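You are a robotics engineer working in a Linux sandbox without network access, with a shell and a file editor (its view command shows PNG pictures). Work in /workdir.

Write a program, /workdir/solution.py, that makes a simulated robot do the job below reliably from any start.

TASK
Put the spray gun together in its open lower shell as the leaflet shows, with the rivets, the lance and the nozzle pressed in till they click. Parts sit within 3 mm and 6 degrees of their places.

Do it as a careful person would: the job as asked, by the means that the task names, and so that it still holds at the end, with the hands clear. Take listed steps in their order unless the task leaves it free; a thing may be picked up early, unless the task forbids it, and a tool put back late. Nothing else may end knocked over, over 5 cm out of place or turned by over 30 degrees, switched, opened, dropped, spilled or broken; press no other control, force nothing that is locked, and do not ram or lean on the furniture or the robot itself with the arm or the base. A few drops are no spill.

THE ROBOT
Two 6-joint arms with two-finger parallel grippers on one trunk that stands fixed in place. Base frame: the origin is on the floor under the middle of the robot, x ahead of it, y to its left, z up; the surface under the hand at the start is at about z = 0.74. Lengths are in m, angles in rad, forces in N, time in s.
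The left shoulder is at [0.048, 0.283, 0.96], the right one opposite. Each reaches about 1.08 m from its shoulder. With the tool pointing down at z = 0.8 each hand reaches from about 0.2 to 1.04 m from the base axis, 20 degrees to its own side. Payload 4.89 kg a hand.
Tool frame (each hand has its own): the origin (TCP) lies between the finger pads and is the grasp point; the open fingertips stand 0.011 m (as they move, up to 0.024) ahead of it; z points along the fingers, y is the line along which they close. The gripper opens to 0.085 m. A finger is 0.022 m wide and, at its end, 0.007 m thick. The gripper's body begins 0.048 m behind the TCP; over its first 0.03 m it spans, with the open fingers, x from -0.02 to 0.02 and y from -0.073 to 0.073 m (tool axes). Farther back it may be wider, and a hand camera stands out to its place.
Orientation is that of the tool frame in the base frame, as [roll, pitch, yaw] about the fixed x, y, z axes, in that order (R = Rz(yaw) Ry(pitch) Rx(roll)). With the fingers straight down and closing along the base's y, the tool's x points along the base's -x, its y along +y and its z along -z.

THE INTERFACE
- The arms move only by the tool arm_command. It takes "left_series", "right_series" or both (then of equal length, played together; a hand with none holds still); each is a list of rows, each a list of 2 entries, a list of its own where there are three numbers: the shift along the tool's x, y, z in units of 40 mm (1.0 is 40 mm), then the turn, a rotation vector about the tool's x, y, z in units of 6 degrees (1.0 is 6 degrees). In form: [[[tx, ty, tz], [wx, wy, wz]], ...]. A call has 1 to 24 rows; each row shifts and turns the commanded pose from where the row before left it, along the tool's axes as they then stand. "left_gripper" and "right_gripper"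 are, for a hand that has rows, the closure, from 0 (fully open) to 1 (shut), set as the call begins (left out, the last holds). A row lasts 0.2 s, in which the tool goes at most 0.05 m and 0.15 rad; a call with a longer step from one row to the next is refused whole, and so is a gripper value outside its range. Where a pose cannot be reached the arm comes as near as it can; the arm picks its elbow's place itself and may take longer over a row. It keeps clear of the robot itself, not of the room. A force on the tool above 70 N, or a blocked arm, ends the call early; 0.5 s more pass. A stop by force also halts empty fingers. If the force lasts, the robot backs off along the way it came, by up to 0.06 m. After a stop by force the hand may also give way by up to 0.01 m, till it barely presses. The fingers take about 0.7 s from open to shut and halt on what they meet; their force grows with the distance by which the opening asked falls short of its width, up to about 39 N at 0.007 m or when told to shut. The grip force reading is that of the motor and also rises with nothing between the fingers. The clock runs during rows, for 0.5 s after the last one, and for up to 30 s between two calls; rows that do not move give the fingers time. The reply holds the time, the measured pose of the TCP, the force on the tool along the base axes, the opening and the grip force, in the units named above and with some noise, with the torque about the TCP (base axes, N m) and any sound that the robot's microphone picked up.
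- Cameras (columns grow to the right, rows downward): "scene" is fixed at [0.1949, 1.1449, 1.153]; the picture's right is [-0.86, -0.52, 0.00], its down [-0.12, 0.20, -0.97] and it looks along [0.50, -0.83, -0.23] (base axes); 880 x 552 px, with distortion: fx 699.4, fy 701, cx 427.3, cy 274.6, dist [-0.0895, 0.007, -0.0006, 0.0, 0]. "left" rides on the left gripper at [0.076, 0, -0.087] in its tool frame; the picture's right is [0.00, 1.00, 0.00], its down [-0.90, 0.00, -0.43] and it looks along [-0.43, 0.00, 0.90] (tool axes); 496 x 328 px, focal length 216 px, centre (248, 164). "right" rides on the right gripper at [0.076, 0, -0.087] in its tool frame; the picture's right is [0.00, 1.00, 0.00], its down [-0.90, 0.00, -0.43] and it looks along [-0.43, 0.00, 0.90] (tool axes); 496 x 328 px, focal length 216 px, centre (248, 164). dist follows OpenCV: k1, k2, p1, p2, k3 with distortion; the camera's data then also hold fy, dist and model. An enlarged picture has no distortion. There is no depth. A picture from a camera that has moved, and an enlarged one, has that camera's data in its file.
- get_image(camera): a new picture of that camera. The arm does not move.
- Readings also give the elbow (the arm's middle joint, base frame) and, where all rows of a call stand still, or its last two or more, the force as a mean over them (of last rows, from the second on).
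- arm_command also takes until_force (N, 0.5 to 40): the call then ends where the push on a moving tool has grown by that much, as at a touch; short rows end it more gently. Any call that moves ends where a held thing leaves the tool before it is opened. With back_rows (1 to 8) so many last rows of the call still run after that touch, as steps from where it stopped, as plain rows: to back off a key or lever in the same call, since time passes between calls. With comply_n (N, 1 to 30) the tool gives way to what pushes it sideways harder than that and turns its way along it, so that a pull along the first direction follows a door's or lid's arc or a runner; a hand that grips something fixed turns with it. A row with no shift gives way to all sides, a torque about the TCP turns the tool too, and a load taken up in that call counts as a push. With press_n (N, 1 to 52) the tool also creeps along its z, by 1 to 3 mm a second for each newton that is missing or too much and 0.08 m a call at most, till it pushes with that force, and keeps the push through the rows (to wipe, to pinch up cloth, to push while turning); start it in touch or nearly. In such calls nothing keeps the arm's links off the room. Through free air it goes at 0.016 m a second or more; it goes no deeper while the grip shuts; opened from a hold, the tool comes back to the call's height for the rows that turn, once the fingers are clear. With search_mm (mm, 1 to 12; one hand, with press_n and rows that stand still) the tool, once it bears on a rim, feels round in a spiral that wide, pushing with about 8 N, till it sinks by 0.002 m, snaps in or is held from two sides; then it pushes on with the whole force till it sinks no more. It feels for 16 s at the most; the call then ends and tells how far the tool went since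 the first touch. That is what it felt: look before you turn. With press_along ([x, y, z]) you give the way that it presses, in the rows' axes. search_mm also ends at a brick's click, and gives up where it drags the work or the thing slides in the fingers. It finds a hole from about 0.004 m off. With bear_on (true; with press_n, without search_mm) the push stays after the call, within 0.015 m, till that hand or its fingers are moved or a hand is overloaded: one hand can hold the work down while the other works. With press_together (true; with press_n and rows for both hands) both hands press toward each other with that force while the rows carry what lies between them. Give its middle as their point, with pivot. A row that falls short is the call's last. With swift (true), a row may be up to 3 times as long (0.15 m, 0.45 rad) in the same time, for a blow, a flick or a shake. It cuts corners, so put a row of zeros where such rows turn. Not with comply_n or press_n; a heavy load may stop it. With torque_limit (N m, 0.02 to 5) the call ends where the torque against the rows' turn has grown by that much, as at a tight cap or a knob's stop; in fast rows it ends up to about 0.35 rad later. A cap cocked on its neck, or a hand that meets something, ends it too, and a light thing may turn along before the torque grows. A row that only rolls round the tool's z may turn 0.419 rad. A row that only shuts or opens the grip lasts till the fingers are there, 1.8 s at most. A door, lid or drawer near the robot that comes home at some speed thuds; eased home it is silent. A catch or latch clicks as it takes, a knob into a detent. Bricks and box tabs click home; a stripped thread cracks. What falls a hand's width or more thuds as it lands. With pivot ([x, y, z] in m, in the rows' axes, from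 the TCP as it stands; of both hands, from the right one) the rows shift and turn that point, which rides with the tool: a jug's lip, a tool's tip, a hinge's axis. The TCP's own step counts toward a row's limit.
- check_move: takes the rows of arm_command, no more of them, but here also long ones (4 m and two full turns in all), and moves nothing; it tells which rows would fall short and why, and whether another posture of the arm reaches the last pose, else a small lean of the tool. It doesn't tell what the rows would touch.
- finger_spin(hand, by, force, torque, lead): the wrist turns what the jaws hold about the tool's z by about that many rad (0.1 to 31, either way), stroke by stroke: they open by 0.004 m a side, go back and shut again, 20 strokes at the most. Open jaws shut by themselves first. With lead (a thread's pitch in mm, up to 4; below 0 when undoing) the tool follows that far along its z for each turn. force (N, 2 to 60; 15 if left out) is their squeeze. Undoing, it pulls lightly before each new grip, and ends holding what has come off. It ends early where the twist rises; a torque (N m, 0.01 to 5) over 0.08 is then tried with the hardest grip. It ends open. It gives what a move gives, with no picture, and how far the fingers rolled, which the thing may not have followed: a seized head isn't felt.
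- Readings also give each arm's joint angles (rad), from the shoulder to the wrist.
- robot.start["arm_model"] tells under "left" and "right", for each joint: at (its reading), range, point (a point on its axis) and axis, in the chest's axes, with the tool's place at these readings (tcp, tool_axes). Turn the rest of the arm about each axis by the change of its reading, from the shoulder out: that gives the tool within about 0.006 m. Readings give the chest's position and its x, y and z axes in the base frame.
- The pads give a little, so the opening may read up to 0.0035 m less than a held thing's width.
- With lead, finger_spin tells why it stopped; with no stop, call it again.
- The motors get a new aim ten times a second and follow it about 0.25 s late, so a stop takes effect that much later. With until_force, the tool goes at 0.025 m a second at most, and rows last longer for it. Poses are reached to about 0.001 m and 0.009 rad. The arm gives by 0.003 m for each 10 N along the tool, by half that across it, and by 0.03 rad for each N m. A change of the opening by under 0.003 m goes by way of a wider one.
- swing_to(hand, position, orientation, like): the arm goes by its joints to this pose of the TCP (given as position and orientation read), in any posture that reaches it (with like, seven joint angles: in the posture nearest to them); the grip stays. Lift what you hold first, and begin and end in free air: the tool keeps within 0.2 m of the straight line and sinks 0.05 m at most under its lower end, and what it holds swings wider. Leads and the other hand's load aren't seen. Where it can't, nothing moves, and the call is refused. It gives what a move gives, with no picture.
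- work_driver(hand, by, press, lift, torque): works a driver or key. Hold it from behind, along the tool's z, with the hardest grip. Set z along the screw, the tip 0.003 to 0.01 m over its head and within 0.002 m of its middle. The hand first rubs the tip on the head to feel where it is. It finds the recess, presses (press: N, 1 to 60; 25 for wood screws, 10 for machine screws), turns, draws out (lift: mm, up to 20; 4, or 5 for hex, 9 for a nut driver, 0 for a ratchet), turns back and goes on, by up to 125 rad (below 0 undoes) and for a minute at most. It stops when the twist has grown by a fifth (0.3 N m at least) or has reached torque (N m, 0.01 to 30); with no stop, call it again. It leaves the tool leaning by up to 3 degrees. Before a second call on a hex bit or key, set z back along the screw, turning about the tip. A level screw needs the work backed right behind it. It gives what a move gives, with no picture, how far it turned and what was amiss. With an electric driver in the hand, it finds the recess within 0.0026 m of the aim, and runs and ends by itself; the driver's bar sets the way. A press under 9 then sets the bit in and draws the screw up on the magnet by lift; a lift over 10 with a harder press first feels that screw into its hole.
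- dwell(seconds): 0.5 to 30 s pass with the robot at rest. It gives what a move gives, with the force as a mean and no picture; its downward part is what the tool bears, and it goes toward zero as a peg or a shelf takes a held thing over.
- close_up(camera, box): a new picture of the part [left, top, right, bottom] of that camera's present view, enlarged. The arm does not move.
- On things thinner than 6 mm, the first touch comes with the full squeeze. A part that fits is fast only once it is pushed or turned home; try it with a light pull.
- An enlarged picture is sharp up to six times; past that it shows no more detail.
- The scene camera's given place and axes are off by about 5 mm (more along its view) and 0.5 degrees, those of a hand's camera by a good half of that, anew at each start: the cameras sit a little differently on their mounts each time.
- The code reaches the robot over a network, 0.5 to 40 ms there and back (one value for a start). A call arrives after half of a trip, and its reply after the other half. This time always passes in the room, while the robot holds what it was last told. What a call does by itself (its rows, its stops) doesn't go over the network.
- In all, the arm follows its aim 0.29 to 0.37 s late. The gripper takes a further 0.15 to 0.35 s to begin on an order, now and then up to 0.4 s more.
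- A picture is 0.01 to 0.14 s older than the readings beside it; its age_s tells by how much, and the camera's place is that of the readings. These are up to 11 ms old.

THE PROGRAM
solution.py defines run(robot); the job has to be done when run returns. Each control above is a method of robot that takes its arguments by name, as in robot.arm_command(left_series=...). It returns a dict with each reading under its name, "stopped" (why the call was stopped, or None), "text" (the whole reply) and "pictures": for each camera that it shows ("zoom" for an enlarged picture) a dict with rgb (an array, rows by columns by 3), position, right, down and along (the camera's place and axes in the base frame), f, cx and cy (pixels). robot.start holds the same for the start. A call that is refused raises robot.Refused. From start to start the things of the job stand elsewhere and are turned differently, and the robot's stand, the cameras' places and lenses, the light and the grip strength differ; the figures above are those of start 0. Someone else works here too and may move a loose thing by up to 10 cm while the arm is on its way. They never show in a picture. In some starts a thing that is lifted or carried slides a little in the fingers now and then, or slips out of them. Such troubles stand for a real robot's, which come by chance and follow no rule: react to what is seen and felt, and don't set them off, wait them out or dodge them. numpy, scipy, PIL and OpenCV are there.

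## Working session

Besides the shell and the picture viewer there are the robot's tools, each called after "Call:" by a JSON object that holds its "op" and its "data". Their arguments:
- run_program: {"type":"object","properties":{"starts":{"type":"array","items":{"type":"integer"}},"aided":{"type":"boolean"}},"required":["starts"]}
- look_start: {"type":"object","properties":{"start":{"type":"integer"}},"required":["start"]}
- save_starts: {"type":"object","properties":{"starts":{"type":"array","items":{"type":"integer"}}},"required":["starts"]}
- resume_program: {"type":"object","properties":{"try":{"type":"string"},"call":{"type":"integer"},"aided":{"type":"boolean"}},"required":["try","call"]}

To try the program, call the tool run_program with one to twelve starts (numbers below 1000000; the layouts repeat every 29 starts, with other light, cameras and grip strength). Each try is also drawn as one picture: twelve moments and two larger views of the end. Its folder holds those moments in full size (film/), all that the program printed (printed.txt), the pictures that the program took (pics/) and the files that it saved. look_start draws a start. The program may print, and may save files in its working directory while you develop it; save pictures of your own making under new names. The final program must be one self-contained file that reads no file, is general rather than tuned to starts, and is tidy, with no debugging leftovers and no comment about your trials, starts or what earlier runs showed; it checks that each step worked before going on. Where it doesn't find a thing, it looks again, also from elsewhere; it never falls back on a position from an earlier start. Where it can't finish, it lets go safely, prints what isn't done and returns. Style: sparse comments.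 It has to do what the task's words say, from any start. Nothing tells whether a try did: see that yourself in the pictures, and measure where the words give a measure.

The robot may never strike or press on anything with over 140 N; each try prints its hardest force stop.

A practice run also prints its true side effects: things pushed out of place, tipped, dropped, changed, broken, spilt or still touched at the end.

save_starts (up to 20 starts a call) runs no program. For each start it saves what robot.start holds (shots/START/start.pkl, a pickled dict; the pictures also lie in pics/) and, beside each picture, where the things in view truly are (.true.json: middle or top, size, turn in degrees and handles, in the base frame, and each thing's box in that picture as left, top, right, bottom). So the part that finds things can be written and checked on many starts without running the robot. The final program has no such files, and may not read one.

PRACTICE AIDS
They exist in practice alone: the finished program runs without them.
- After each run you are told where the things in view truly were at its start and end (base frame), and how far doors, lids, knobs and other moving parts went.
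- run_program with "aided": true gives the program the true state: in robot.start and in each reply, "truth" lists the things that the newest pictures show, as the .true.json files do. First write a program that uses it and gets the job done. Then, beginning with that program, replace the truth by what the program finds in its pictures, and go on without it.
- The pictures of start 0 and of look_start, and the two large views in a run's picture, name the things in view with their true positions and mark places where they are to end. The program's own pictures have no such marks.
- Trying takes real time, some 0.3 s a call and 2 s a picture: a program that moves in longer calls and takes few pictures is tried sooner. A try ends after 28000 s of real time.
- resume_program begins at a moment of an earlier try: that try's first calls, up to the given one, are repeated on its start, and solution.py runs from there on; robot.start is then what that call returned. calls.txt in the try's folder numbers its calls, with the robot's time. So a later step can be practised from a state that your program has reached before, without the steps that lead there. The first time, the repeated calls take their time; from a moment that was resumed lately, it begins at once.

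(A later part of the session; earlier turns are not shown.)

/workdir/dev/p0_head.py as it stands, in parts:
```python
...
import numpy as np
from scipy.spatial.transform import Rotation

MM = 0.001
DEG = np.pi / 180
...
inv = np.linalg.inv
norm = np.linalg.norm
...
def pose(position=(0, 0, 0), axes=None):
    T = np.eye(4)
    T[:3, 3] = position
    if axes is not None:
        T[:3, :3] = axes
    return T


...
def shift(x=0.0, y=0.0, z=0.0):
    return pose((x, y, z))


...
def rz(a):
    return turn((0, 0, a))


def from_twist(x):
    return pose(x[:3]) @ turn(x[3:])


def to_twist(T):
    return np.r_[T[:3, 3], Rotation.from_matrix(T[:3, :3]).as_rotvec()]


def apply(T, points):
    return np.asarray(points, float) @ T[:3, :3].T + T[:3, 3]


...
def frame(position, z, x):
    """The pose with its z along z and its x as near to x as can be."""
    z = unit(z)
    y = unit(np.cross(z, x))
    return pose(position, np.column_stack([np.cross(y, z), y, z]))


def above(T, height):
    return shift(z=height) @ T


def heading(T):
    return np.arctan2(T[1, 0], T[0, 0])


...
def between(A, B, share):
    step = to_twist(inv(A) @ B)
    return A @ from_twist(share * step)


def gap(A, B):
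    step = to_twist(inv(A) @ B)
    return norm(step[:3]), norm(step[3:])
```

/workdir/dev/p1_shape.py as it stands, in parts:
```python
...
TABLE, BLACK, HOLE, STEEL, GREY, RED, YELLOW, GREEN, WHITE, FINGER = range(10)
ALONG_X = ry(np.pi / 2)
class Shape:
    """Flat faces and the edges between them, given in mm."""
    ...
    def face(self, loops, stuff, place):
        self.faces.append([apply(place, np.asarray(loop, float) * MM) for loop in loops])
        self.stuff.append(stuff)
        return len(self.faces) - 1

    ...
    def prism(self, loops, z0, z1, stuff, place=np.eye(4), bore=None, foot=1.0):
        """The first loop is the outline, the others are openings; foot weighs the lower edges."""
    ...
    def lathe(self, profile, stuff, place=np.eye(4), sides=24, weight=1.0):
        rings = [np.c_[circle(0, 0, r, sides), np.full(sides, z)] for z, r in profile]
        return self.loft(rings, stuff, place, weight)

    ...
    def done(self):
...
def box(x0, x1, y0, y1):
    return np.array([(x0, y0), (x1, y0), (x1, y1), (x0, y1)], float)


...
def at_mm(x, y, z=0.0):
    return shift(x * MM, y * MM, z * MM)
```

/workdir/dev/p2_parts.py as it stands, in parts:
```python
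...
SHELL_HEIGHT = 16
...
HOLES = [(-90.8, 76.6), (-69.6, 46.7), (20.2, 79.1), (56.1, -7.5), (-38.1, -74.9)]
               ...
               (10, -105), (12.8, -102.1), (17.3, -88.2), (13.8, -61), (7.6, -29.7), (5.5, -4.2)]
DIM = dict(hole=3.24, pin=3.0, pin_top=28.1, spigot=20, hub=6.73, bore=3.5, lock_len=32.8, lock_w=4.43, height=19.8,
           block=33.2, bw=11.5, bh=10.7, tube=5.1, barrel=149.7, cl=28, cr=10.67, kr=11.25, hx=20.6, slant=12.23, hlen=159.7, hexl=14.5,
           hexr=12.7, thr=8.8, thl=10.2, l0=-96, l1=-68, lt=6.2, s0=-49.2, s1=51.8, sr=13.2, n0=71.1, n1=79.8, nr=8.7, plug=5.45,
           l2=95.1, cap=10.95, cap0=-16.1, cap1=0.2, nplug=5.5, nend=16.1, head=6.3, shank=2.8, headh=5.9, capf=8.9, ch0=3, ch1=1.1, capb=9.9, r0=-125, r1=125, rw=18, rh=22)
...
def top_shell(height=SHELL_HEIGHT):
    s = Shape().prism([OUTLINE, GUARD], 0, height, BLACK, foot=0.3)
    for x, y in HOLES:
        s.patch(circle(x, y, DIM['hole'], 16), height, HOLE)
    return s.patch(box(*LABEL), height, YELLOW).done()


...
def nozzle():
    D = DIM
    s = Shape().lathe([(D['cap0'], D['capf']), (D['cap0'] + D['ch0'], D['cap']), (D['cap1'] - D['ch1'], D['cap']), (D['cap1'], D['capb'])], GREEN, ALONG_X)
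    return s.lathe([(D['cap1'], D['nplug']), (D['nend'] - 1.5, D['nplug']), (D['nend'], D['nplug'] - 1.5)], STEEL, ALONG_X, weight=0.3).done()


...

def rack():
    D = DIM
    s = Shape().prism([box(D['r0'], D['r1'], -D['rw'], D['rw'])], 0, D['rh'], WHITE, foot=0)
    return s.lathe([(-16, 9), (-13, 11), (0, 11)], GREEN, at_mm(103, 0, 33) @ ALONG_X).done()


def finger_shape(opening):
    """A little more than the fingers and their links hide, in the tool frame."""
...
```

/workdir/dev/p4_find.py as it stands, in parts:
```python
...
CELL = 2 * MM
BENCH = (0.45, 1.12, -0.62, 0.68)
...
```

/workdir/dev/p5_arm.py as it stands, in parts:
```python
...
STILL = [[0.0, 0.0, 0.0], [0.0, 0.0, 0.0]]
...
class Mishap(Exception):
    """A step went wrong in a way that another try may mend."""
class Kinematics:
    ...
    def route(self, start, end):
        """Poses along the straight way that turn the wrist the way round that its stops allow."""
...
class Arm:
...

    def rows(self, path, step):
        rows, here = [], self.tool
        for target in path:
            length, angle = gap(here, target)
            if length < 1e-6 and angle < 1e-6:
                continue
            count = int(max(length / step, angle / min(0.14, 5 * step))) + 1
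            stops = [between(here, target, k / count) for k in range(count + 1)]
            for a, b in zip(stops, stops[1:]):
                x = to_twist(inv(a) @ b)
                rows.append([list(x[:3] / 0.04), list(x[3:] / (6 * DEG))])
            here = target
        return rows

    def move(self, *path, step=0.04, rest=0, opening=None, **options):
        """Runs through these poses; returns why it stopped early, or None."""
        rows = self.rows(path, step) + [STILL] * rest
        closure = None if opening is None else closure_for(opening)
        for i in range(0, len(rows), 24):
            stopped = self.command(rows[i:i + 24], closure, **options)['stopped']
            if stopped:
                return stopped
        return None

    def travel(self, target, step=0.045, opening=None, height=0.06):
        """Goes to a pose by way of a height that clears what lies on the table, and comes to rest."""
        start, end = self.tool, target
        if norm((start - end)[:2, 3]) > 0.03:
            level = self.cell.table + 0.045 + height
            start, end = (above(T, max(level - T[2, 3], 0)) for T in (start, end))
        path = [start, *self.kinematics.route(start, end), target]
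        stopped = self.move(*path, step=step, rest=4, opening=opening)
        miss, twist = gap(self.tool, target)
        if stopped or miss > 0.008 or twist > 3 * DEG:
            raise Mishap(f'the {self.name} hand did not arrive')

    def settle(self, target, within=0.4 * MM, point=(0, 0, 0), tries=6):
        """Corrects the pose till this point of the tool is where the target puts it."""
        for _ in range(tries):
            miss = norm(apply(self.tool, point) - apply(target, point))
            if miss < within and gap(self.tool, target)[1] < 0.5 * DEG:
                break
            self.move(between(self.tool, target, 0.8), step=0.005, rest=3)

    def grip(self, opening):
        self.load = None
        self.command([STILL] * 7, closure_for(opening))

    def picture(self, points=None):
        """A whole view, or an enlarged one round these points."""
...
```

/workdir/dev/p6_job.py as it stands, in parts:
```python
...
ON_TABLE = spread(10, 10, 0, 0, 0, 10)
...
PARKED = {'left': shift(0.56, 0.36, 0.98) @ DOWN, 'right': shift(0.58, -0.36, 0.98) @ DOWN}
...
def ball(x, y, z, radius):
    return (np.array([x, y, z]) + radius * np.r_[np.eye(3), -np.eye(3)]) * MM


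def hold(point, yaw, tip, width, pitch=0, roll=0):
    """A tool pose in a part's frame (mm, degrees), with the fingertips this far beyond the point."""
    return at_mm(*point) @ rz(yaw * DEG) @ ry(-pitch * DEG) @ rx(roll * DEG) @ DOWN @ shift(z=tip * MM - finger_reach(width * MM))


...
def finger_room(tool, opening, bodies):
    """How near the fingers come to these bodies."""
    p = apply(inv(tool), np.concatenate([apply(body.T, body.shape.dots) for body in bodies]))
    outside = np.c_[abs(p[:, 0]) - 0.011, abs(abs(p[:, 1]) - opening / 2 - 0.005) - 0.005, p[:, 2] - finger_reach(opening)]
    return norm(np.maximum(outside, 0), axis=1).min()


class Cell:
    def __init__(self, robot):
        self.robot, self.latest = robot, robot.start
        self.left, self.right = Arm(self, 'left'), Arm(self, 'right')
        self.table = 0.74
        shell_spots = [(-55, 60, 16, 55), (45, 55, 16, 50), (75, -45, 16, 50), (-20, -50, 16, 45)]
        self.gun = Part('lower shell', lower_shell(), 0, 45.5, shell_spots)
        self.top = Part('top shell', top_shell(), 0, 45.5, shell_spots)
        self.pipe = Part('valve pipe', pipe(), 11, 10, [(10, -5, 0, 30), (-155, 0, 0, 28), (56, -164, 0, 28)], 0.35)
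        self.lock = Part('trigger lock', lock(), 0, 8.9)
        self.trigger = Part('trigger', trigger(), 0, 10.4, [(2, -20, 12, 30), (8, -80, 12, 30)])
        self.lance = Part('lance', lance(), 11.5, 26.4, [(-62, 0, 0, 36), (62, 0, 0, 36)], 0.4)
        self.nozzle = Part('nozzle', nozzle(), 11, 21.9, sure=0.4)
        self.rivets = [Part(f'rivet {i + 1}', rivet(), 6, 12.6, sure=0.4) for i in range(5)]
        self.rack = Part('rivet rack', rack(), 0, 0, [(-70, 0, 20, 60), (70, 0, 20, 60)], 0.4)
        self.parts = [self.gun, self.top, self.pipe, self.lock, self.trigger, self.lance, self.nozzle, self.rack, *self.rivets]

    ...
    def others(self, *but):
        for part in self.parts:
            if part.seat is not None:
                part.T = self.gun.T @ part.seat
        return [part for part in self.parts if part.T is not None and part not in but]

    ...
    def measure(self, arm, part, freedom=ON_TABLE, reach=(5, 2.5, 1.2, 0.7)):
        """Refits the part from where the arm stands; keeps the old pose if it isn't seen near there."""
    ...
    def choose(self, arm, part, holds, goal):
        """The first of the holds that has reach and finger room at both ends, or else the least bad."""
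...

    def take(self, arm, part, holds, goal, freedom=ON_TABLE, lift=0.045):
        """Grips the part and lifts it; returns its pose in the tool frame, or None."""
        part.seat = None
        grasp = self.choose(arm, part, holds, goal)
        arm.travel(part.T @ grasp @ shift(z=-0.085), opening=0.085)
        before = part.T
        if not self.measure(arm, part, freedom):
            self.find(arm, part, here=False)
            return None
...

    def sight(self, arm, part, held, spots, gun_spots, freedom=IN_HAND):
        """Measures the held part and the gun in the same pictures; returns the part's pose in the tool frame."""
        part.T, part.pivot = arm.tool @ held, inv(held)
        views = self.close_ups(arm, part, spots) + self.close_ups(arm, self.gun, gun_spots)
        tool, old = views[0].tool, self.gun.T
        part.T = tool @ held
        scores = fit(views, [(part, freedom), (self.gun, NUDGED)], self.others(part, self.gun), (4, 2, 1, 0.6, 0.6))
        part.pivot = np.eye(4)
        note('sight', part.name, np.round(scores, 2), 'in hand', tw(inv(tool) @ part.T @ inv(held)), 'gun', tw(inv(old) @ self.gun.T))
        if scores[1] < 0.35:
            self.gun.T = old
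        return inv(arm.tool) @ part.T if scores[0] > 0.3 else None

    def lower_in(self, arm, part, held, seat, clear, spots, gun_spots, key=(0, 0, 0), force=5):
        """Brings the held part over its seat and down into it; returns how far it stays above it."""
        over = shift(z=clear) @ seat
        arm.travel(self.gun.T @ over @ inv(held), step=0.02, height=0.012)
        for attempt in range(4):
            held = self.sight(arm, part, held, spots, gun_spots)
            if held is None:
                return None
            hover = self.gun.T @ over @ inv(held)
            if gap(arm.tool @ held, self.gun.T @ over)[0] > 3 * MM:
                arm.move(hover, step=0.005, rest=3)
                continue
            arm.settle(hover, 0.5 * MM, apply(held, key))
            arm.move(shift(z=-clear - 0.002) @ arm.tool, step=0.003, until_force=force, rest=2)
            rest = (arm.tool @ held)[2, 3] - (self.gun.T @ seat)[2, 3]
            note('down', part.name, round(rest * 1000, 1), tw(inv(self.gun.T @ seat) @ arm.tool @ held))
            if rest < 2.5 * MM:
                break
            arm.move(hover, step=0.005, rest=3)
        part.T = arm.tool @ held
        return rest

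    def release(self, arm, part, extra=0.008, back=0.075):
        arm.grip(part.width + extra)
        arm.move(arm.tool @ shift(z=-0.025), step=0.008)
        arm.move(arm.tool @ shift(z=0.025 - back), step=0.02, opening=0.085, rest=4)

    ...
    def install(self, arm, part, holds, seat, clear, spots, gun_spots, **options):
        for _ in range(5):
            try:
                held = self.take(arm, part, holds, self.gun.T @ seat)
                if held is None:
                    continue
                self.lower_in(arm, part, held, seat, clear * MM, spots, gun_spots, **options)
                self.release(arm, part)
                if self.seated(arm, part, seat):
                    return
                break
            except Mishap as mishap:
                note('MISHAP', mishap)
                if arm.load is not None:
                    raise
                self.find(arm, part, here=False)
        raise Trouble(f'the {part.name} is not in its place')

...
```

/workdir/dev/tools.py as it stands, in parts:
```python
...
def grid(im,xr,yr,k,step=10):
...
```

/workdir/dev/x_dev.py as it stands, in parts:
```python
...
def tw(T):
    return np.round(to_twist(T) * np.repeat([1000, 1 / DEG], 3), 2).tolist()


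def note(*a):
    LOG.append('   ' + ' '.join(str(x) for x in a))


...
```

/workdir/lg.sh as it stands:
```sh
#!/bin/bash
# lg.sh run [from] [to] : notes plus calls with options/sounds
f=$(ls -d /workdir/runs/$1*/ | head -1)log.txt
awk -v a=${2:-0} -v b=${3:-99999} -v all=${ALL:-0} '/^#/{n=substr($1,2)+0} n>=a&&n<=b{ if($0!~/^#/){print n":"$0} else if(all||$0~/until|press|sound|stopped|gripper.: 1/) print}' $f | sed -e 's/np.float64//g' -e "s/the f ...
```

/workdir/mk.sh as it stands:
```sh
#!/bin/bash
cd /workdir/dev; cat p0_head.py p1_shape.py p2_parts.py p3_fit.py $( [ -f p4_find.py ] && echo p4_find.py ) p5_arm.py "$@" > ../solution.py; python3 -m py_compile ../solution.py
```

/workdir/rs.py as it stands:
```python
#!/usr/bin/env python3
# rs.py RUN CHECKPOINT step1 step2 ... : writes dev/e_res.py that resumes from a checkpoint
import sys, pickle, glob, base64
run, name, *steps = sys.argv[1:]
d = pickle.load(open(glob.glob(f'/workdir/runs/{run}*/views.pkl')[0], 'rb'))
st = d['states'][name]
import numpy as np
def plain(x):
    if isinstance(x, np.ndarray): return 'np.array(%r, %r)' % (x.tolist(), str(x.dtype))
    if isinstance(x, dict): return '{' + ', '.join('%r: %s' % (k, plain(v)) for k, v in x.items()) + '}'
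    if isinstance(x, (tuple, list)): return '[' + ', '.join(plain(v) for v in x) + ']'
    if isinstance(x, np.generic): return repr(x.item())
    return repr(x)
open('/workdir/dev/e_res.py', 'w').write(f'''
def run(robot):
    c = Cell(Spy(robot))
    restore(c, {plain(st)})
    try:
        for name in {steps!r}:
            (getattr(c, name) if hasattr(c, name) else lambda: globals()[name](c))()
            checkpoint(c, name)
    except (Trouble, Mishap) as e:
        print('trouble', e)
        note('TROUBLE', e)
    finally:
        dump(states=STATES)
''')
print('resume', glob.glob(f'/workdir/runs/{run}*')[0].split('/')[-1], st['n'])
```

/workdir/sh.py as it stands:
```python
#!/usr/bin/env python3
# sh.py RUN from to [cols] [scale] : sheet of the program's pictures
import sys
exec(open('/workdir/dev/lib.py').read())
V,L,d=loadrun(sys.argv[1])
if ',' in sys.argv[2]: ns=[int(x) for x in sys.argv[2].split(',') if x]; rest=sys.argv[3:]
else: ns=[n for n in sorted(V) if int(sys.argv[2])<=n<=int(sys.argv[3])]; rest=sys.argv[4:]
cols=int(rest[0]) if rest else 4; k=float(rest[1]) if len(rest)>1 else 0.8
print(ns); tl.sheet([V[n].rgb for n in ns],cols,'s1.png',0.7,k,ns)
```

View /workdir/pics/s1.png

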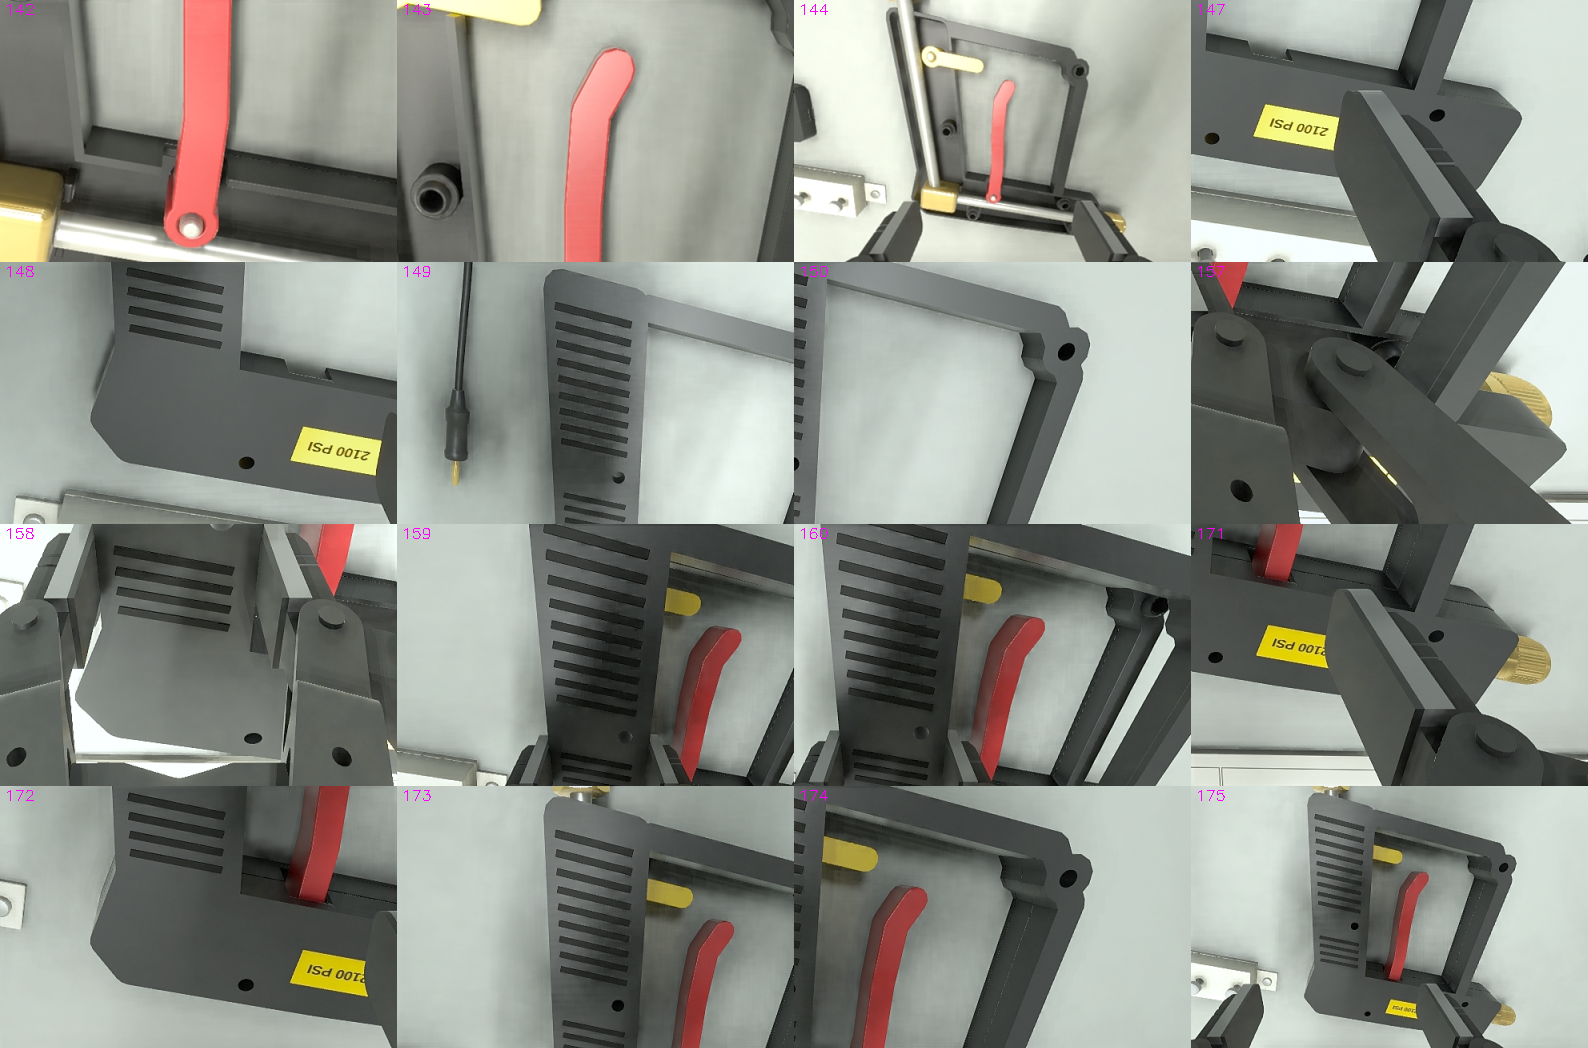

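```bash
cd /workdir && cp dev/p6_job.py dev/p6_old.py && python3 - <<'E'
p='dev/p2_parts.py'; s=open(p).read()
s=s.replace('''def rack():
    D = DIM
    s = Shape().prism([box(D['r0'], D['r1'], -D['rw'], D['rw'])], 0, D['rh'], WHITE, foot=0)
    return s.lathe([(-16, 9), (-13, 11), (0, 11)], GREEN, at_mm(103, 0, 33) @ ALONG_X).done()
''','''def rack(with_nozzle):
    s = Shape().prism([box(-125, 125, -18, 18)], 0, 22, WHITE, foot=0)
    if with_nozzle:
        s.lathe([(-16, 9), (-13, 11), (0, 11)], GREEN, at_mm(*RACK_NOZZLE) @ ALONG_X)
    return s.done()
''')
s=s.replace("DIM = dict(","RACK_RIVETS = [(x, 0, 30) for x in (-98, -62, -26, 10, 46)]\nRACK_NOZZLE = (102.6, 0, 32.8)\nDIM = dict(")
open(p,'w').write(s)

p='dev/p6_job.py'; s=open(p).read()
s=s.replace("rack(), 0, 0,","rack(True), 0, 0,")
s=s.replace('''class Cell:
''','''class Relief:
    """How high things stand on the table, widened by a margin."""

    def __init__(self, bodies, table):
        self.grid = np.full([int((BENCH[i + 1] - BENCH[i]) / CELL) for i in (2, 0)], table, np.float32)
        outlines = [apply(body.T, face[0]) for body in bodies for face in body.shape.faces]
        for outline in sorted(outlines, key=lambda points: points[:, 2].max()):
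            cv2.fillPoly(self.grid, [self.cells(outline)], max(outline[:, 2].max(), table))
        self.grid = cv2.dilate(self.grid, cv2.getStructuringElement(cv2.MORPH_ELLIPSE, (11, 11)))

    def cells(self, points):
        return np.int32(np.clip((points[:, :2] - BENCH[::2]) / CELL, 0, np.array(self.grid.shape[::-1]) - 1))

    def lift(self, points):
        """How far these points must rise to pass over it."""
        i, j = self.cells(points).T
        return max((self.grid[j, i] + 0.007 - points[:, 2]).max(), 0)


class Cell:
''')
a=s.index("    def take("); b=s.index("    def sight(")
s=s[:a]+'''    def take(self, arm, part, holds, goal, freedom=ON_TABLE):
        """Grips the part where it lies; returns its pose in the tool frame."""
        part.seat = None
        grasp = self.choose(arm, part, holds, goal)
        arm.travel(part.T @ grasp @ shift(z=-0.085), opening=0.085)
        if not self.measure(arm, part, freedom):
            raise Mishap(f'the {part.name} is not where it was')
        target = part.T @ grasp
        room = finger_room(target, part.width + 0.016, self.others(part))
        opening = part.width + (0.016 if room > 0.002 else 0.009)
        arm.move(target @ shift(z=-0.03), step=0.02, opening=opening, rest=3)
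        arm.settle(target @ shift(z=-0.03), 1.2 * MM, tries=2)
        if not arm.move(target, step=0.005, until_force=5, rest=3):
            arm.grip(0)
            if abs(arm.opening - part.width + 0.001) < 0.003:
                arm.load = arm.opening
                off = to_twist(inv(arm.tool) @ part.T @ grasp)
                note('off', tw(from_twist(off)))
                return from_twist(off * [1, 0, 1, 0, 1, 0]) @ inv(grasp)
            arm.grip(opening)
        arm.move(target @ shift(z=-0.06))
        raise Mishap(f'the {part.name} was not gripped')

    def carry(self, arm, part, held, goal):
        """Takes the held part to this pose, low over whatever lies on the way."""
        relief = Relief(self.others(part), self.table)
        points = np.r_[apply(held, part.shape.dots), finger_shape(part.width).dots]
        stops = arm.stops(arm.kinematics.route(arm.tool, goal @ inv(held)), 0.015)
        lifts = maximum_filter1d([relief.lift(apply(T, points)) for T in stops], 3)
        note('carry', part.name, np.round(lifts * 1000).astype(int).tolist())
        if lifts[0] > 0.003:
            arm.move(above(stops[0], lifts[0]), step=0.005)
        arm.reach(*map(above, stops[1:], lifts[1:]), stops[-1], step=0.02)

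'''+s[b:]
s=s.replace("arm.travel(self.gun.T @ over @ inv(held), step=0.02, height=0.012)","self.carry(arm, part, held, self.gun.T @ over)")
s=s.replace('''                if held is None:
                    continue
                self.lower_in''','''                self.lower_in''')
s=s.rstrip()+'''

    def close_gun(self):
        self.parts.remove(self.top)
        self.gun.name, self.gun.shape = 'gun', top_shell(2 * SHELL_HEIGHT)

    def set_down(self, arm, part):
        arm.move(above(arm.tool, -0.012), step=0.003, until_force=3)
        self.release(arm, part)

    def park_lance(self):
        arm, lance = self.right, self.lance
        goal = shift(0.685, -0.25, self.table + lance.rest + 0.007) @ rz(90 * DEG)
        held = self.take(arm, lance, [hold((0, 0, 0), yaw, 7, 26.4) for yaw in (0, 180)], goal)
        self.carry(arm, lance, held, pose(goal[:3, 3], lance.T[:3, :3]))
        self.carry(arm, lance, held, goal)
        lance.T = above(goal, -0.007)
        self.set_down(arm, lance)
        self.measure(arm, lance)

    def slide_gun(self, goal):
        arm = self.left
        holds = [hold((71.5, -24, 5), 90 + 12.4, -11 * np.sin(pitch * DEG), 45.5, pitch=pitch) for pitch in (0, 10, 18, 25)]
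        held = self.take(arm, self.gun, holds, goal)
        stops = [between(arm.tool @ held, goal, k / 20) @ inv(held) for k in range(1, 21)]
        arm.reach(*stops, step=0.008)
        self.gun.T = goal
        self.release(arm, self.gun)
        self.measure(arm, self.gun)

    def turn_gun(self):
        self.right.travel(PARKED['right'])
        place = shift(0.745, 0.05, self.table)
        self.slide_gun(place @ rz(-95 * DEG))
        self.slide_gun(place @ rz(90 * DEG))
        self.left.travel(PARKED['left'])
'''
open(p,'w').write(s)

p='dev/p5_arm.py'; s=open(p).read()
a=s.index("    def rows("); b=s.index("    def move(")
s=s[:a]+'''    def stops(self, path, step):
        """Poses no more than a step apart, from the present one through these."""
        stops = [self.tool]
        for target in path:
            here = stops[-1]
            length, angle = gap(here, target)
            count = int(max(length / step, angle / min(0.14, 8 * step)) + 0.999)
            stops += [between(here, target, (k + 1) / count) for k in range(count)]
        return stops

'''+s[b:]
s=s.replace('''        rows = self.rows(path, step) + [STILL] * rest
''','''        stops = self.stops(path, step)
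        twists = [to_twist(inv(a) @ b) for a, b in zip(stops, stops[1:])]
        rows = [[list(x[:3] / 0.04), list(x[3:] / (6 * DEG))] for x in twists] + [STILL] * rest
''')
a=s.index("    def travel("); b=s.index("    def settle(")
s=s[:a]+'''    def reach(self, *path, **options):
        """Runs through these poses and makes sure that it came to rest at the last."""
        stopped = self.move(*path, rest=4, **options)
        miss, twist = gap(self.tool, path[-1])
        if stopped or miss > 0.008 or twist > 3 * DEG:
            raise Mishap(f'the {self.name} hand did not arrive')

    def travel(self, target, opening=None):
        """Goes to a pose by way of a height that clears what lies on the table."""
        start, end = self.tool, target
        if norm((start - end)[:2, 3]) > 0.03:
            start, end = (above(T, max(self.cell.table + 0.105 - T[2, 3], 0)) for T in (start, end))
        self.reach(start, *self.kinematics.route(start, end), target, step=0.045, opening=opening)

'''+s[b:]
open(p,'w').write(s)
p='dev/p0_head.py'; s=open(p).read()
s=s.replace("from scipy.spatial","from scipy.ndimage import maximum_filter1d\nfrom scipy.spatial")
open(p,'w').write(s)
E
cat > dev/e10.py <<'E'


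def stock(c):
    c.rack.shape = rack(False)
    for r, p in zip(c.rivets, RACK_RIVETS):
        if r.T is None: r.T = pose((c.rack.T @ at_mm(*p))[:3, 3])
    if c.nozzle.T is None: c.nozzle.T = c.rack.T @ at_mm(*RACK_NOZZLE)
E
python3 - <<'E'
p='/workdir/dev/x_dev.py'; s=open(p).read()
s=s.rstrip()+'''
    if 'top shell' not in st['parts']:
        c.close_gun()
        c.gun.T = st['parts']['gun'][0]
    if c.nozzle.T is not None:
        c.rack.shape = rack(False)
'''
open(p,'w').write(s)
E
./rs.py 015 fit_top close_gun stock park_lance turn_gun && ./mk.sh p6_job.py x_dev.py e10.py e_res.py
```

```text
resume 015_start0 175
```

Call:
{"op": "resume_program", "data": {"try": "015_start0", "call": 175, "aided": true}}

```text
start 0: the program ran to its end; ended at 316 s after 56 calls; force stops 0; side effects: none; picture: runs/016_start0/film.png
truly, at the start (base frame, m): lower gun shell middle [0.848, 0.013, 0.754], turned -90.0 degrees; gun valve pipe middle [0.789, 0.301, 0.751], turned 130.0 degrees; gun trigger middle [0.775, 0.255, 0.75], turned -80.0 degrees; trigger lock middle [0.76, 0.428, 0.75], turned -71.0 degrees; top gun shell middle [0.788, -0.272, 0.748], turned -91.0 degrees; push rivet middle [0.93, -0.137, 0.76], turned 180.0 degrees; push rivet middle [0.93, -0.173, 0.76], turned 180.0 degrees; push rivet middle [0.93, -0.209, 0.76], turned 180.0 degrees; push rivet middle [0.93, -0.245, 0.76], turned 180.0 degrees; push rivet middle [0.93, -0.281, 0.76], turned 180.0 degrees; short lance middle [0.638, 0.007, 0.751], turned 20.0 degrees; lance nozzle middle [0.93, -0.338, 0.773], turned -167.0 degrees; black lead middle [0.693, -0.436, 0.743]; black plug middle [0.78, -0.415, 0.746], turned -90.0 degrees; black plug middle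 [0.78, -0.457, 0.746], turned -90.0 degrees; red lead middle [0.697, -0.53, 0.743]
truly, at the end (base frame, m): lower gun shell middle [0.746, 0.05, 0.754], turned 90.0 degrees; gun valve pipe middle [0.769, 0.036, 0.756], turned -23.0 degrees; gun trigger middle [0.747, 0.062, 0.754], turned 93.0 degrees; trigger lock middle [0.809, 0.106, 0.755], turned 90.0 degrees; top gun shell middle [0.746, 0.05, 0.764], turned 90.0 degrees; push rivet middle [0.93, -0.137, 0.76], turned 180.0 degrees; push rivet middle [0.93, -0.173, 0.76], turned 180.0 degrees; push rivet middle [0.93, -0.209, 0.76], turned 180.0 degrees; push rivet middle [0.93, -0.245, 0.76], turned 180.0 degrees; push rivet middle [0.93, -0.281, 0.76], turned 180.0 degrees; short lance middle [0.685, -0.251, 0.751], turned -164.0 degrees; lance nozzle middle [0.93, -0.338, 0.773], turned -167.0 degrees; black lead middle [0.693, -0.436, 0.743]; black plug middle [0.78, -0.415, 0.746], turned -90.0 degrees; red lead middle [0.697, -0.53, 0.743]; black plug middle [0.78, -0.457, 0.746], turned -90.0 degrees
```

```bash
cd /workdir && ALL=1 W=190 ./lg.sh 016 ; ./sh.py 016 0 999 5 0.65
```

```text
:   CHECKPOINT close_gun 175
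:   CHECKPOINT stock 175
:   choose lance 1 [0]
#176 t219.3 r n17 {'right_gripper': 0.0} p[638.8, 8.4, 854.5] F[-0.1, 0.3, -0.3] M[0.0, 0.02, 0.02] w85.0 g0 
176:   measure lance 0.83 [638.56 7.10 751.97 yaw -85.33 tilt 0.00 0.00] [1.33, -0.32, 0.0, 0.0, -0.0, 0.14]
#179 t221.3 r n6 {'right_gripper': 0.5} p[637.4, 6.4, 798.2] F[0.3, -0.3, -0.6] M[0.0, -0.01, -0.01] w42.5 g0 
#180 t222.8 r n4 {} p[638.6, 7.2, 798.2] F[0.2, -0.2, -0.1] M[-0.01, 0.01, -0.01] w42.5 g0 
#181 t225.3 r n9 {'until_force': 5} p[639.1, 8.7, 769.8] F[-0.3, -0.6, -0.4] M[-0.02, -0.03, 0.01] w42.5 g0 
#182 t228.0 r n7 {'right_gripper': 1.0} p[639.1, 8.7, 769.9] F[-0.2, 0.3, 0.2] M[0.0, 0.0, 0.0] w26.3 g39 
182:   off [-1.55, -0.67, 1.08, -0.09, 0.11, -0.08]
182:   carry lance [7, 7, 7, 6, 6, 5, 5, 5, 4, 4, 3, 3, 3, 2, 2, 1, 1, 1, 0]
#183 t229.1 r n2 {} p[638.9, 8.4, 776.0] F[0.7, -0.1, -1.9] M[0.0, 0.02, -0.02] w26.3 g39 
#184 t234.4 r n23 {} p[686.3, -247.1, 777.5] F[0.6, -0.5, -1.1] M[-0.03, 0.03, 0.02] w26.3 g39 
184:   carry lance [0, 0, 0, 0, 0, 0, 0, 0, 0, 0, 0, 0, 0, 0, 0, 0, 0, 0, 0, 0, 0, 0, 0, 0, 0, 0, 0, 0]
#185 t239.9 r n24 {} p[685.6, -251.2, 778.0] F[0.0, 0.0, -1.8] M[-0.02, 0.04, -0.03] w26.3 g39 
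#186 t242.0 r n7 {} p[685.4, -252.5, 777.7] F[0.7, -0.9, -0.5] M[0.01, 0.01, -0.01] w26.3 g39 
#187 t243.5 r n4 {'until_force': 3} p[685.7, -252.2, 769.9] F[-0.1, -0.1, -0.4] M[0.02, 0.01, 0.05] w26.3 g39 {'stopped': "stopped in row 4 (right hand): the force on the tool changed by as 
#188 t245.8 r n7 {'right_gripper': 0.6} p[685.7, -252.2, 769.9] F[0.2, -0.2, 0.0] M[0.03, 0.02, 0.02] w34.5 g0 
#189 t247.3 r n4 {} p[685.4, -252.3, 793.6] F[0.0, 0.4, 0.7] M[0.01, 0.0, 0.01] w34.5 g0 
#190 t249.4 r n7 {'right_gripper': 0.0} p[686.1, -251.9, 844.6] F[-0.2, 0.4, -0.1] M[0.03, 0.0, -0.01] w85.4 g0 
190:   measure lance 0.83 [685.23 -250.53 751.97 yaw 90.92 tilt 0.00 0.00] [-0.53, -0.23, 0.0, 0.0, -0.0, 0.92]
190:   CHECKPOINT park_lance 192
#193 t253.6 r n17 {} p[579.2, -360.2, 979.9] F[0.0, 0.1, -0.8] M[0.02, 0.03, 0.01] w85.4 g0 
193:   choose gun 1 [0]
#194 t257.5 l n16 {'left_gripper': 0.0} p[825.0, -55.5, 850.9] F[-0.1, 0.2, 0.6] M[-0.01, -0.03, -0.01] w85.4 g0 
194:   measure gun 0.84 [848.31 15.87 740.47 yaw -90.51 tilt -0.00 -0.00] [-0.26, 1.33, 0.0, -0.0, 0.0, -0.15]
#199 t259.7 l n6 {'left_gripper': 0.27} p[821.1, -55.9, 797.7] F[0.4, 0.0, 0.8] M[0.01, 0.03, -0.01] w62.2 g0 
#200 t261.2 l n4 {} p[823.4, -55.5, 798.0] F[0.5, -0.2, -0.9] M[0.0, 0.02, 0.0] w62.2 g0 
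#201 t263.9 l n10 {'until_force': 5} p[823.9, -55.0, 767.2] F[0.7, -0.2, 0.1] M[0.0, 0.03, 0.02] w62.2 g0 
#202 t266.6 l n7 {'left_gripper': 1.0} p[824.1, -55.3, 767.4] F[1.0, -0.8, -0.4] M[0.37, -0.17, 0.01] w45.5 g38 
202:   off [0.43, -0.02, 0.15, -0.32, -0.11, 0.17]
#203 t272.0 l n24 {} p[714.9, -18.9, 767.8] F[0.1, -0.5, -0.8] M[-0.24, -0.02, -0.06] w45.5 g39 
#204 t274.3 l n7 {'left_gripper': 0.37} p[715.2, -18.9, 768.0] F[-0.2, 0.1, -0.9] M[0.01, 0.02, -0.03] w53.7 g0 
#205 t275.8 l n4 {} p[715.4, -19.9, 792.7] F[0.0, -0.1, -0.2] M[0.01, -0.02, 0.02] w53.7 g0 
#206 t277.9 l n7 {'left_gripper': 0.0} p[715.2, -19.1, 843.7] F[0.4, 0.0, 0.0] M[0.0, 0.02, -0.02] w85.2 g0 
206:   measure gun 0.91 [744.69 50.37 740.47 yaw -94.83 tilt -0.00 0.00] [-0.34, -0.34, 0.0, 0.0, 0.0, 0.17]
206:   choose gun 1 [0]
#211 t279.9 l n5 {'left_gripper': 0.0} p[714.7, -18.6, 852.8] F[-0.6, 0.5, 0.0] M[-0.04, -0.01, -0.01] w85.2 g0 
211:   measure gun 0.88 [744.76 50.32 740.47 yaw -94.87 tilt -0.00 0.00] [0.04, 0.07, 0.0, 0.0, 0.0, -0.03]
#216 t282.2 l n6 {'left_gripper': 0.27} p[714.4, -18.1, 795.8] F[0.0, 0.7, 0.0] M[0.0, 0.0, -0.04] w62.5 g0 
#217 t283.7 l n4 {} p[715.0, -19.0, 796.8] F[0.2, 0.1, -0.6] M[-0.07, -0.01, -0.01] w62.5 g0 
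#218 t286.2 l n9 {'until_force': 5} p[714.7, -20.5, 767.6] F[0.5, -0.2, -0.6] M[-0.01, 0.03, 0.04] w62.5 g0 
#219 t288.6 l n7 {'left_gripper': 1.0} p[714.7, -20.4, 767.9] F[0.0, 0.0, 0.3] M[0.04, -0.21, 0.06] w45.5 g38 
219:   off [-0.27, 1.49, 0.65, 0.09, -0.29, -0.22]
#220 t294.1 l n24 {} p[671.0, 55.0, 767.9] F[-0.4, 1.0, 0.0] M[0.05, 0.06, -0.01] w45.5 g39 
#221 t299.6 l n24 {} p[725.6, 123.0, 767.9] F[0.2, 0.3, -1.6] M[-0.01, 0.02, 0.03] w45.5 g38 
#222 t303.5 l n16 {} p[770.0, 121.6, 767.8] F[-0.8, 0.4, 0.0] M[-0.46, 0.13, -0.11] w45.5 g38 
#223 t306.0 l n7 {'left_gripper': 0.37} p[769.9, 121.5, 767.8] F[-0.1, 0.2, 0.8] M[0.02, 0.03, 0.01] w53.6 g0 
#224 t307.5 l n4 {} p[770.4, 120.8, 793.3] F[-0.5, 0.2, -0.8] M[0.04, -0.01, -0.01] w53.6 g0 
#225 t309.6 l n7 {'left_gripper': 0.0} p[770.7, 122.6, 842.3] F[0.6, 0.6, -0.5] M[-0.01, -0.01, 0.03] w85.0 g0 
225:   measure gun 0.89 [745.22 50.17 740.47 yaw 89.80 tilt -0.00 0.00] [0.17, -0.22, 0.0, 0.0, 0.0, -0.2]
#230 t315.4 l n24 {} p[558.1, 358.4, 981.1] F[0.2, -0.5, 0.0] M[0.02, 0.01, -0.01] w85.0 g0 
#231 t316.5 l n2 {} p[558.1, 358.4, 981.0] F[1.2, -0.9, 0.0] M[0.02, 0.01, 0.0] w85.0 g0 
231:   CHECKPOINT turn_gun 231
[177, 178, 191, 192, 195, 196, 197, 198, 207, 208, 209, 210, 212, 213, 214, 215, 226, 227, 228, 229]
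```

View /workdir/pics/s1.png

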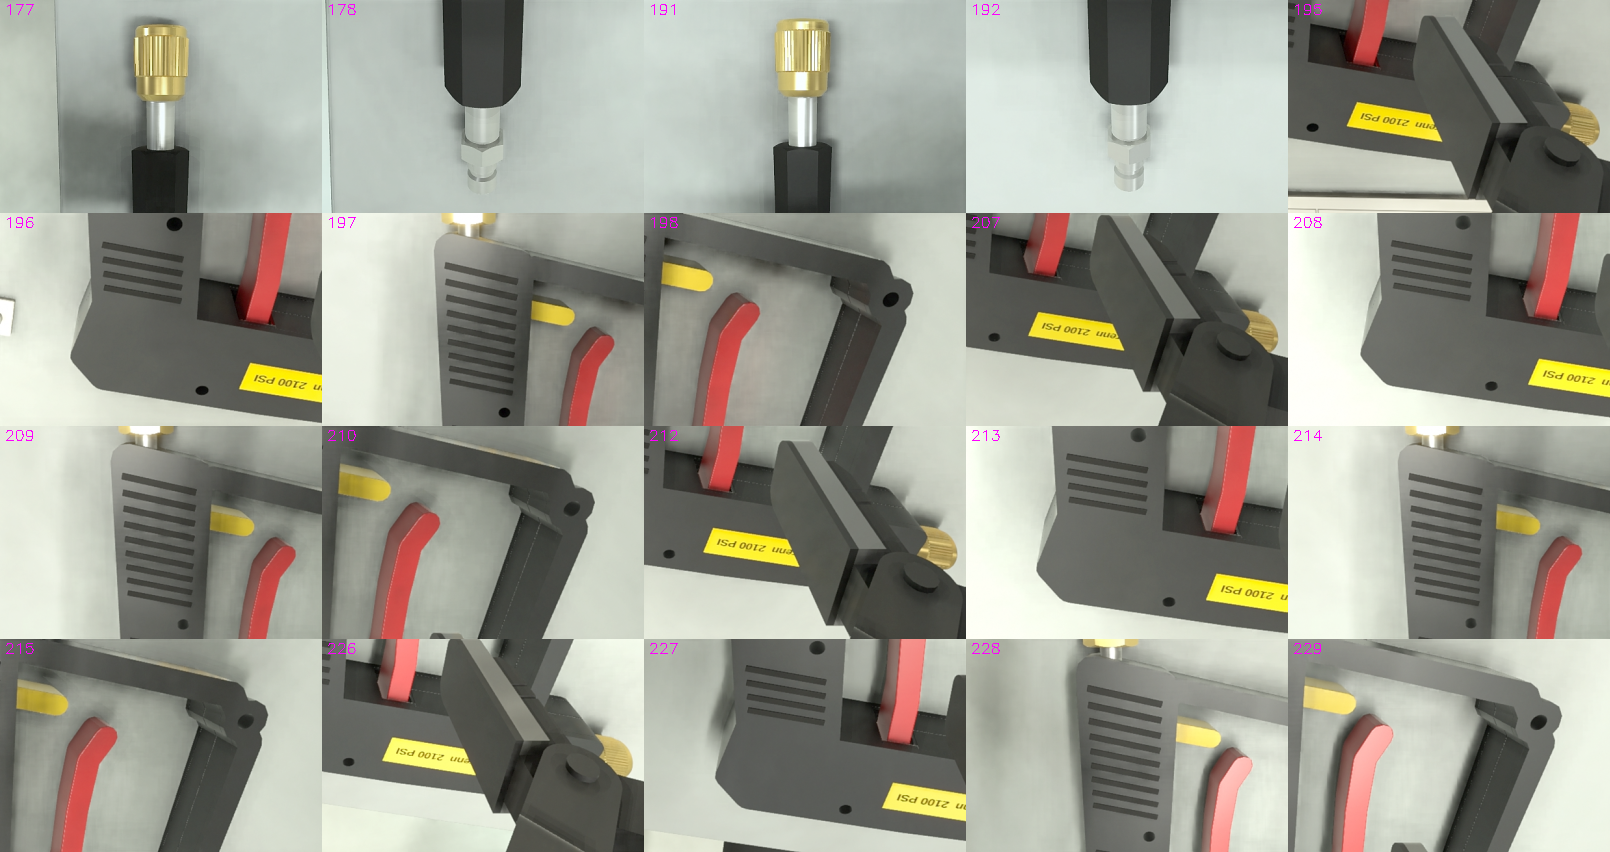

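```bash
cd /workdir && cat >> dev/e10.py <<'E'


def riv(c, i=0, j=4):
    arm, r = c.right, c.rivets[i]
    seat = at_mm(*HOLES[j], 32) @ rz(-heading(c.gun.T))
    holds = [hold((0, 0, 3), 0, 4, 12.6, pitch=p) for p in (0, 8, 15, 22)]
    held = c.take(arm, r, holds, c.gun.T @ seat)
    over = above(seat, 0.030)
    c.carry(arm, r, held, c.gun.T @ over)
    for k in range(2):
        held = c.sight(arm, r, held, [ball(0, 0, -10, 18)], [ball(*HOLES[j], 32, 12), ball(*HOLES[j], 32, 70)])
        arm.settle(c.gun.T @ over @ inv(held), 0.5 * MM, apply(held, (0, 0, -0.026)))
    for k in range(9):
        stop = arm.move(above(arm.tool, -0.003), step=0.003, until_force=6, rest=3)
        note('down', tw(inv(c.gun.T @ seat) @ arm.tool @ held), c.latest.get('right_mean force'))
        if stop: break
    arm.picture(apply(c.gun.T @ seat, ball(0, 0, 0, 18)))
    arm.grip(0.02)
    arm.move(above(arm.tool, 0.02), step=0.008, rest=3)
    arm.picture(apply(c.gun.T @ seat, ball(0, 0, 0, 18)))
    press = c.gun.T @ seat @ hold((0, 0, 5.9), 0, 0, 0)
    arm.move(above(press, 0.02), opening=0, rest=7, step=0.01)
    arm.move(above(press, -0.003), step=0.003, until_force=3, rest=3)
    for k in range(12):
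        note('press', tw(inv(press) @ arm.tool), c.latest.get('right_mean force'))
        stop = arm.move(above(arm.tool, -0.0015), step=0.003, rest=3)
        if c.latest['right_ft_force'][2] > 45: break
    arm.move(above(arm.tool, 0.04), step=0.008, rest=3, opening=0.085)
    arm.picture(apply(c.gun.T @ seat, ball(0, 0, 0, 18)))
E
./rs.py 016 turn_gun riv && ./mk.sh p6_job.py x_dev.py e10.py e_res.py
```

```text
resume 016_start0 231
```

Call:
{"op": "resume_program", "data": {"try": "016_start0", "call": 231, "aided": true}}

```text
start 0: the program ran to its end; ended at 387 s after 49 calls; force stops 0; side effects: none; picture: runs/017_start0/film.png
truly, at the start (base frame, m): lower gun shell middle [0.848, 0.013, 0.754], turned -90.0 degrees; gun valve pipe middle [0.789, 0.301, 0.751], turned 130.0 degrees; gun trigger middle [0.775, 0.255, 0.75], turned -80.0 degrees; trigger lock middle [0.76, 0.428, 0.75], turned -71.0 degrees; top gun shell middle [0.788, -0.272, 0.748], turned -91.0 degrees; push rivet middle [0.93, -0.137, 0.76], turned 180.0 degrees; push rivet middle [0.93, -0.173, 0.76], turned 180.0 degrees; push rivet middle [0.93, -0.209, 0.76], turned 180.0 degrees; push rivet middle [0.93, -0.245, 0.76], turned 180.0 degrees; push rivet middle [0.93, -0.281, 0.76], turned 180.0 degrees; short lance middle [0.638, 0.007, 0.751], turned 20.0 degrees; lance nozzle middle [0.93, -0.338, 0.773], turned -167.0 degrees; black lead middle [0.693, -0.436, 0.743]; black plug middle [0.78, -0.415, 0.746], turned -90.0 degrees; black plug middle [0.78, -0.457, 0.746], turned -90.0 degrees; red lead middle [0.697, -0.53, 0.743]
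truly, at the end (base frame, m): lower gun shell middle [0.748, 0.047, 0.754], turned 88.0 degrees; gun valve pipe middle [0.77, 0.032, 0.756], turned -24.0 degrees; gun trigger middle [0.749, 0.059, 0.754], turned 91.0 degrees; trigger lock middle [0.813, 0.101, 0.755], turned 89.0 degrees; top gun shell middle [0.748, 0.047, 0.764], turned 88.0 degrees; push rivet middle [0.821, 0.006, 0.762], turned 174.0 degrees; push rivet middle [0.93, -0.173, 0.76], turned 180.0 degrees; push rivet middle [0.93, -0.209, 0.76], turned 180.0 degrees; push rivet middle [0.93, -0.281, 0.76], turned 180.0 degrees; short lance middle [0.685, -0.251, 0.751], turned -164.0 degrees; lance nozzle middle [0.93, -0.338, 0.773], turned -167.0 degrees; spray gun leaflet middle [1.1, 0.109, 0.873], turned -79.0 degrees; black plug middle [0.78, -0.415, 0.746], turned -90.0 degrees
```

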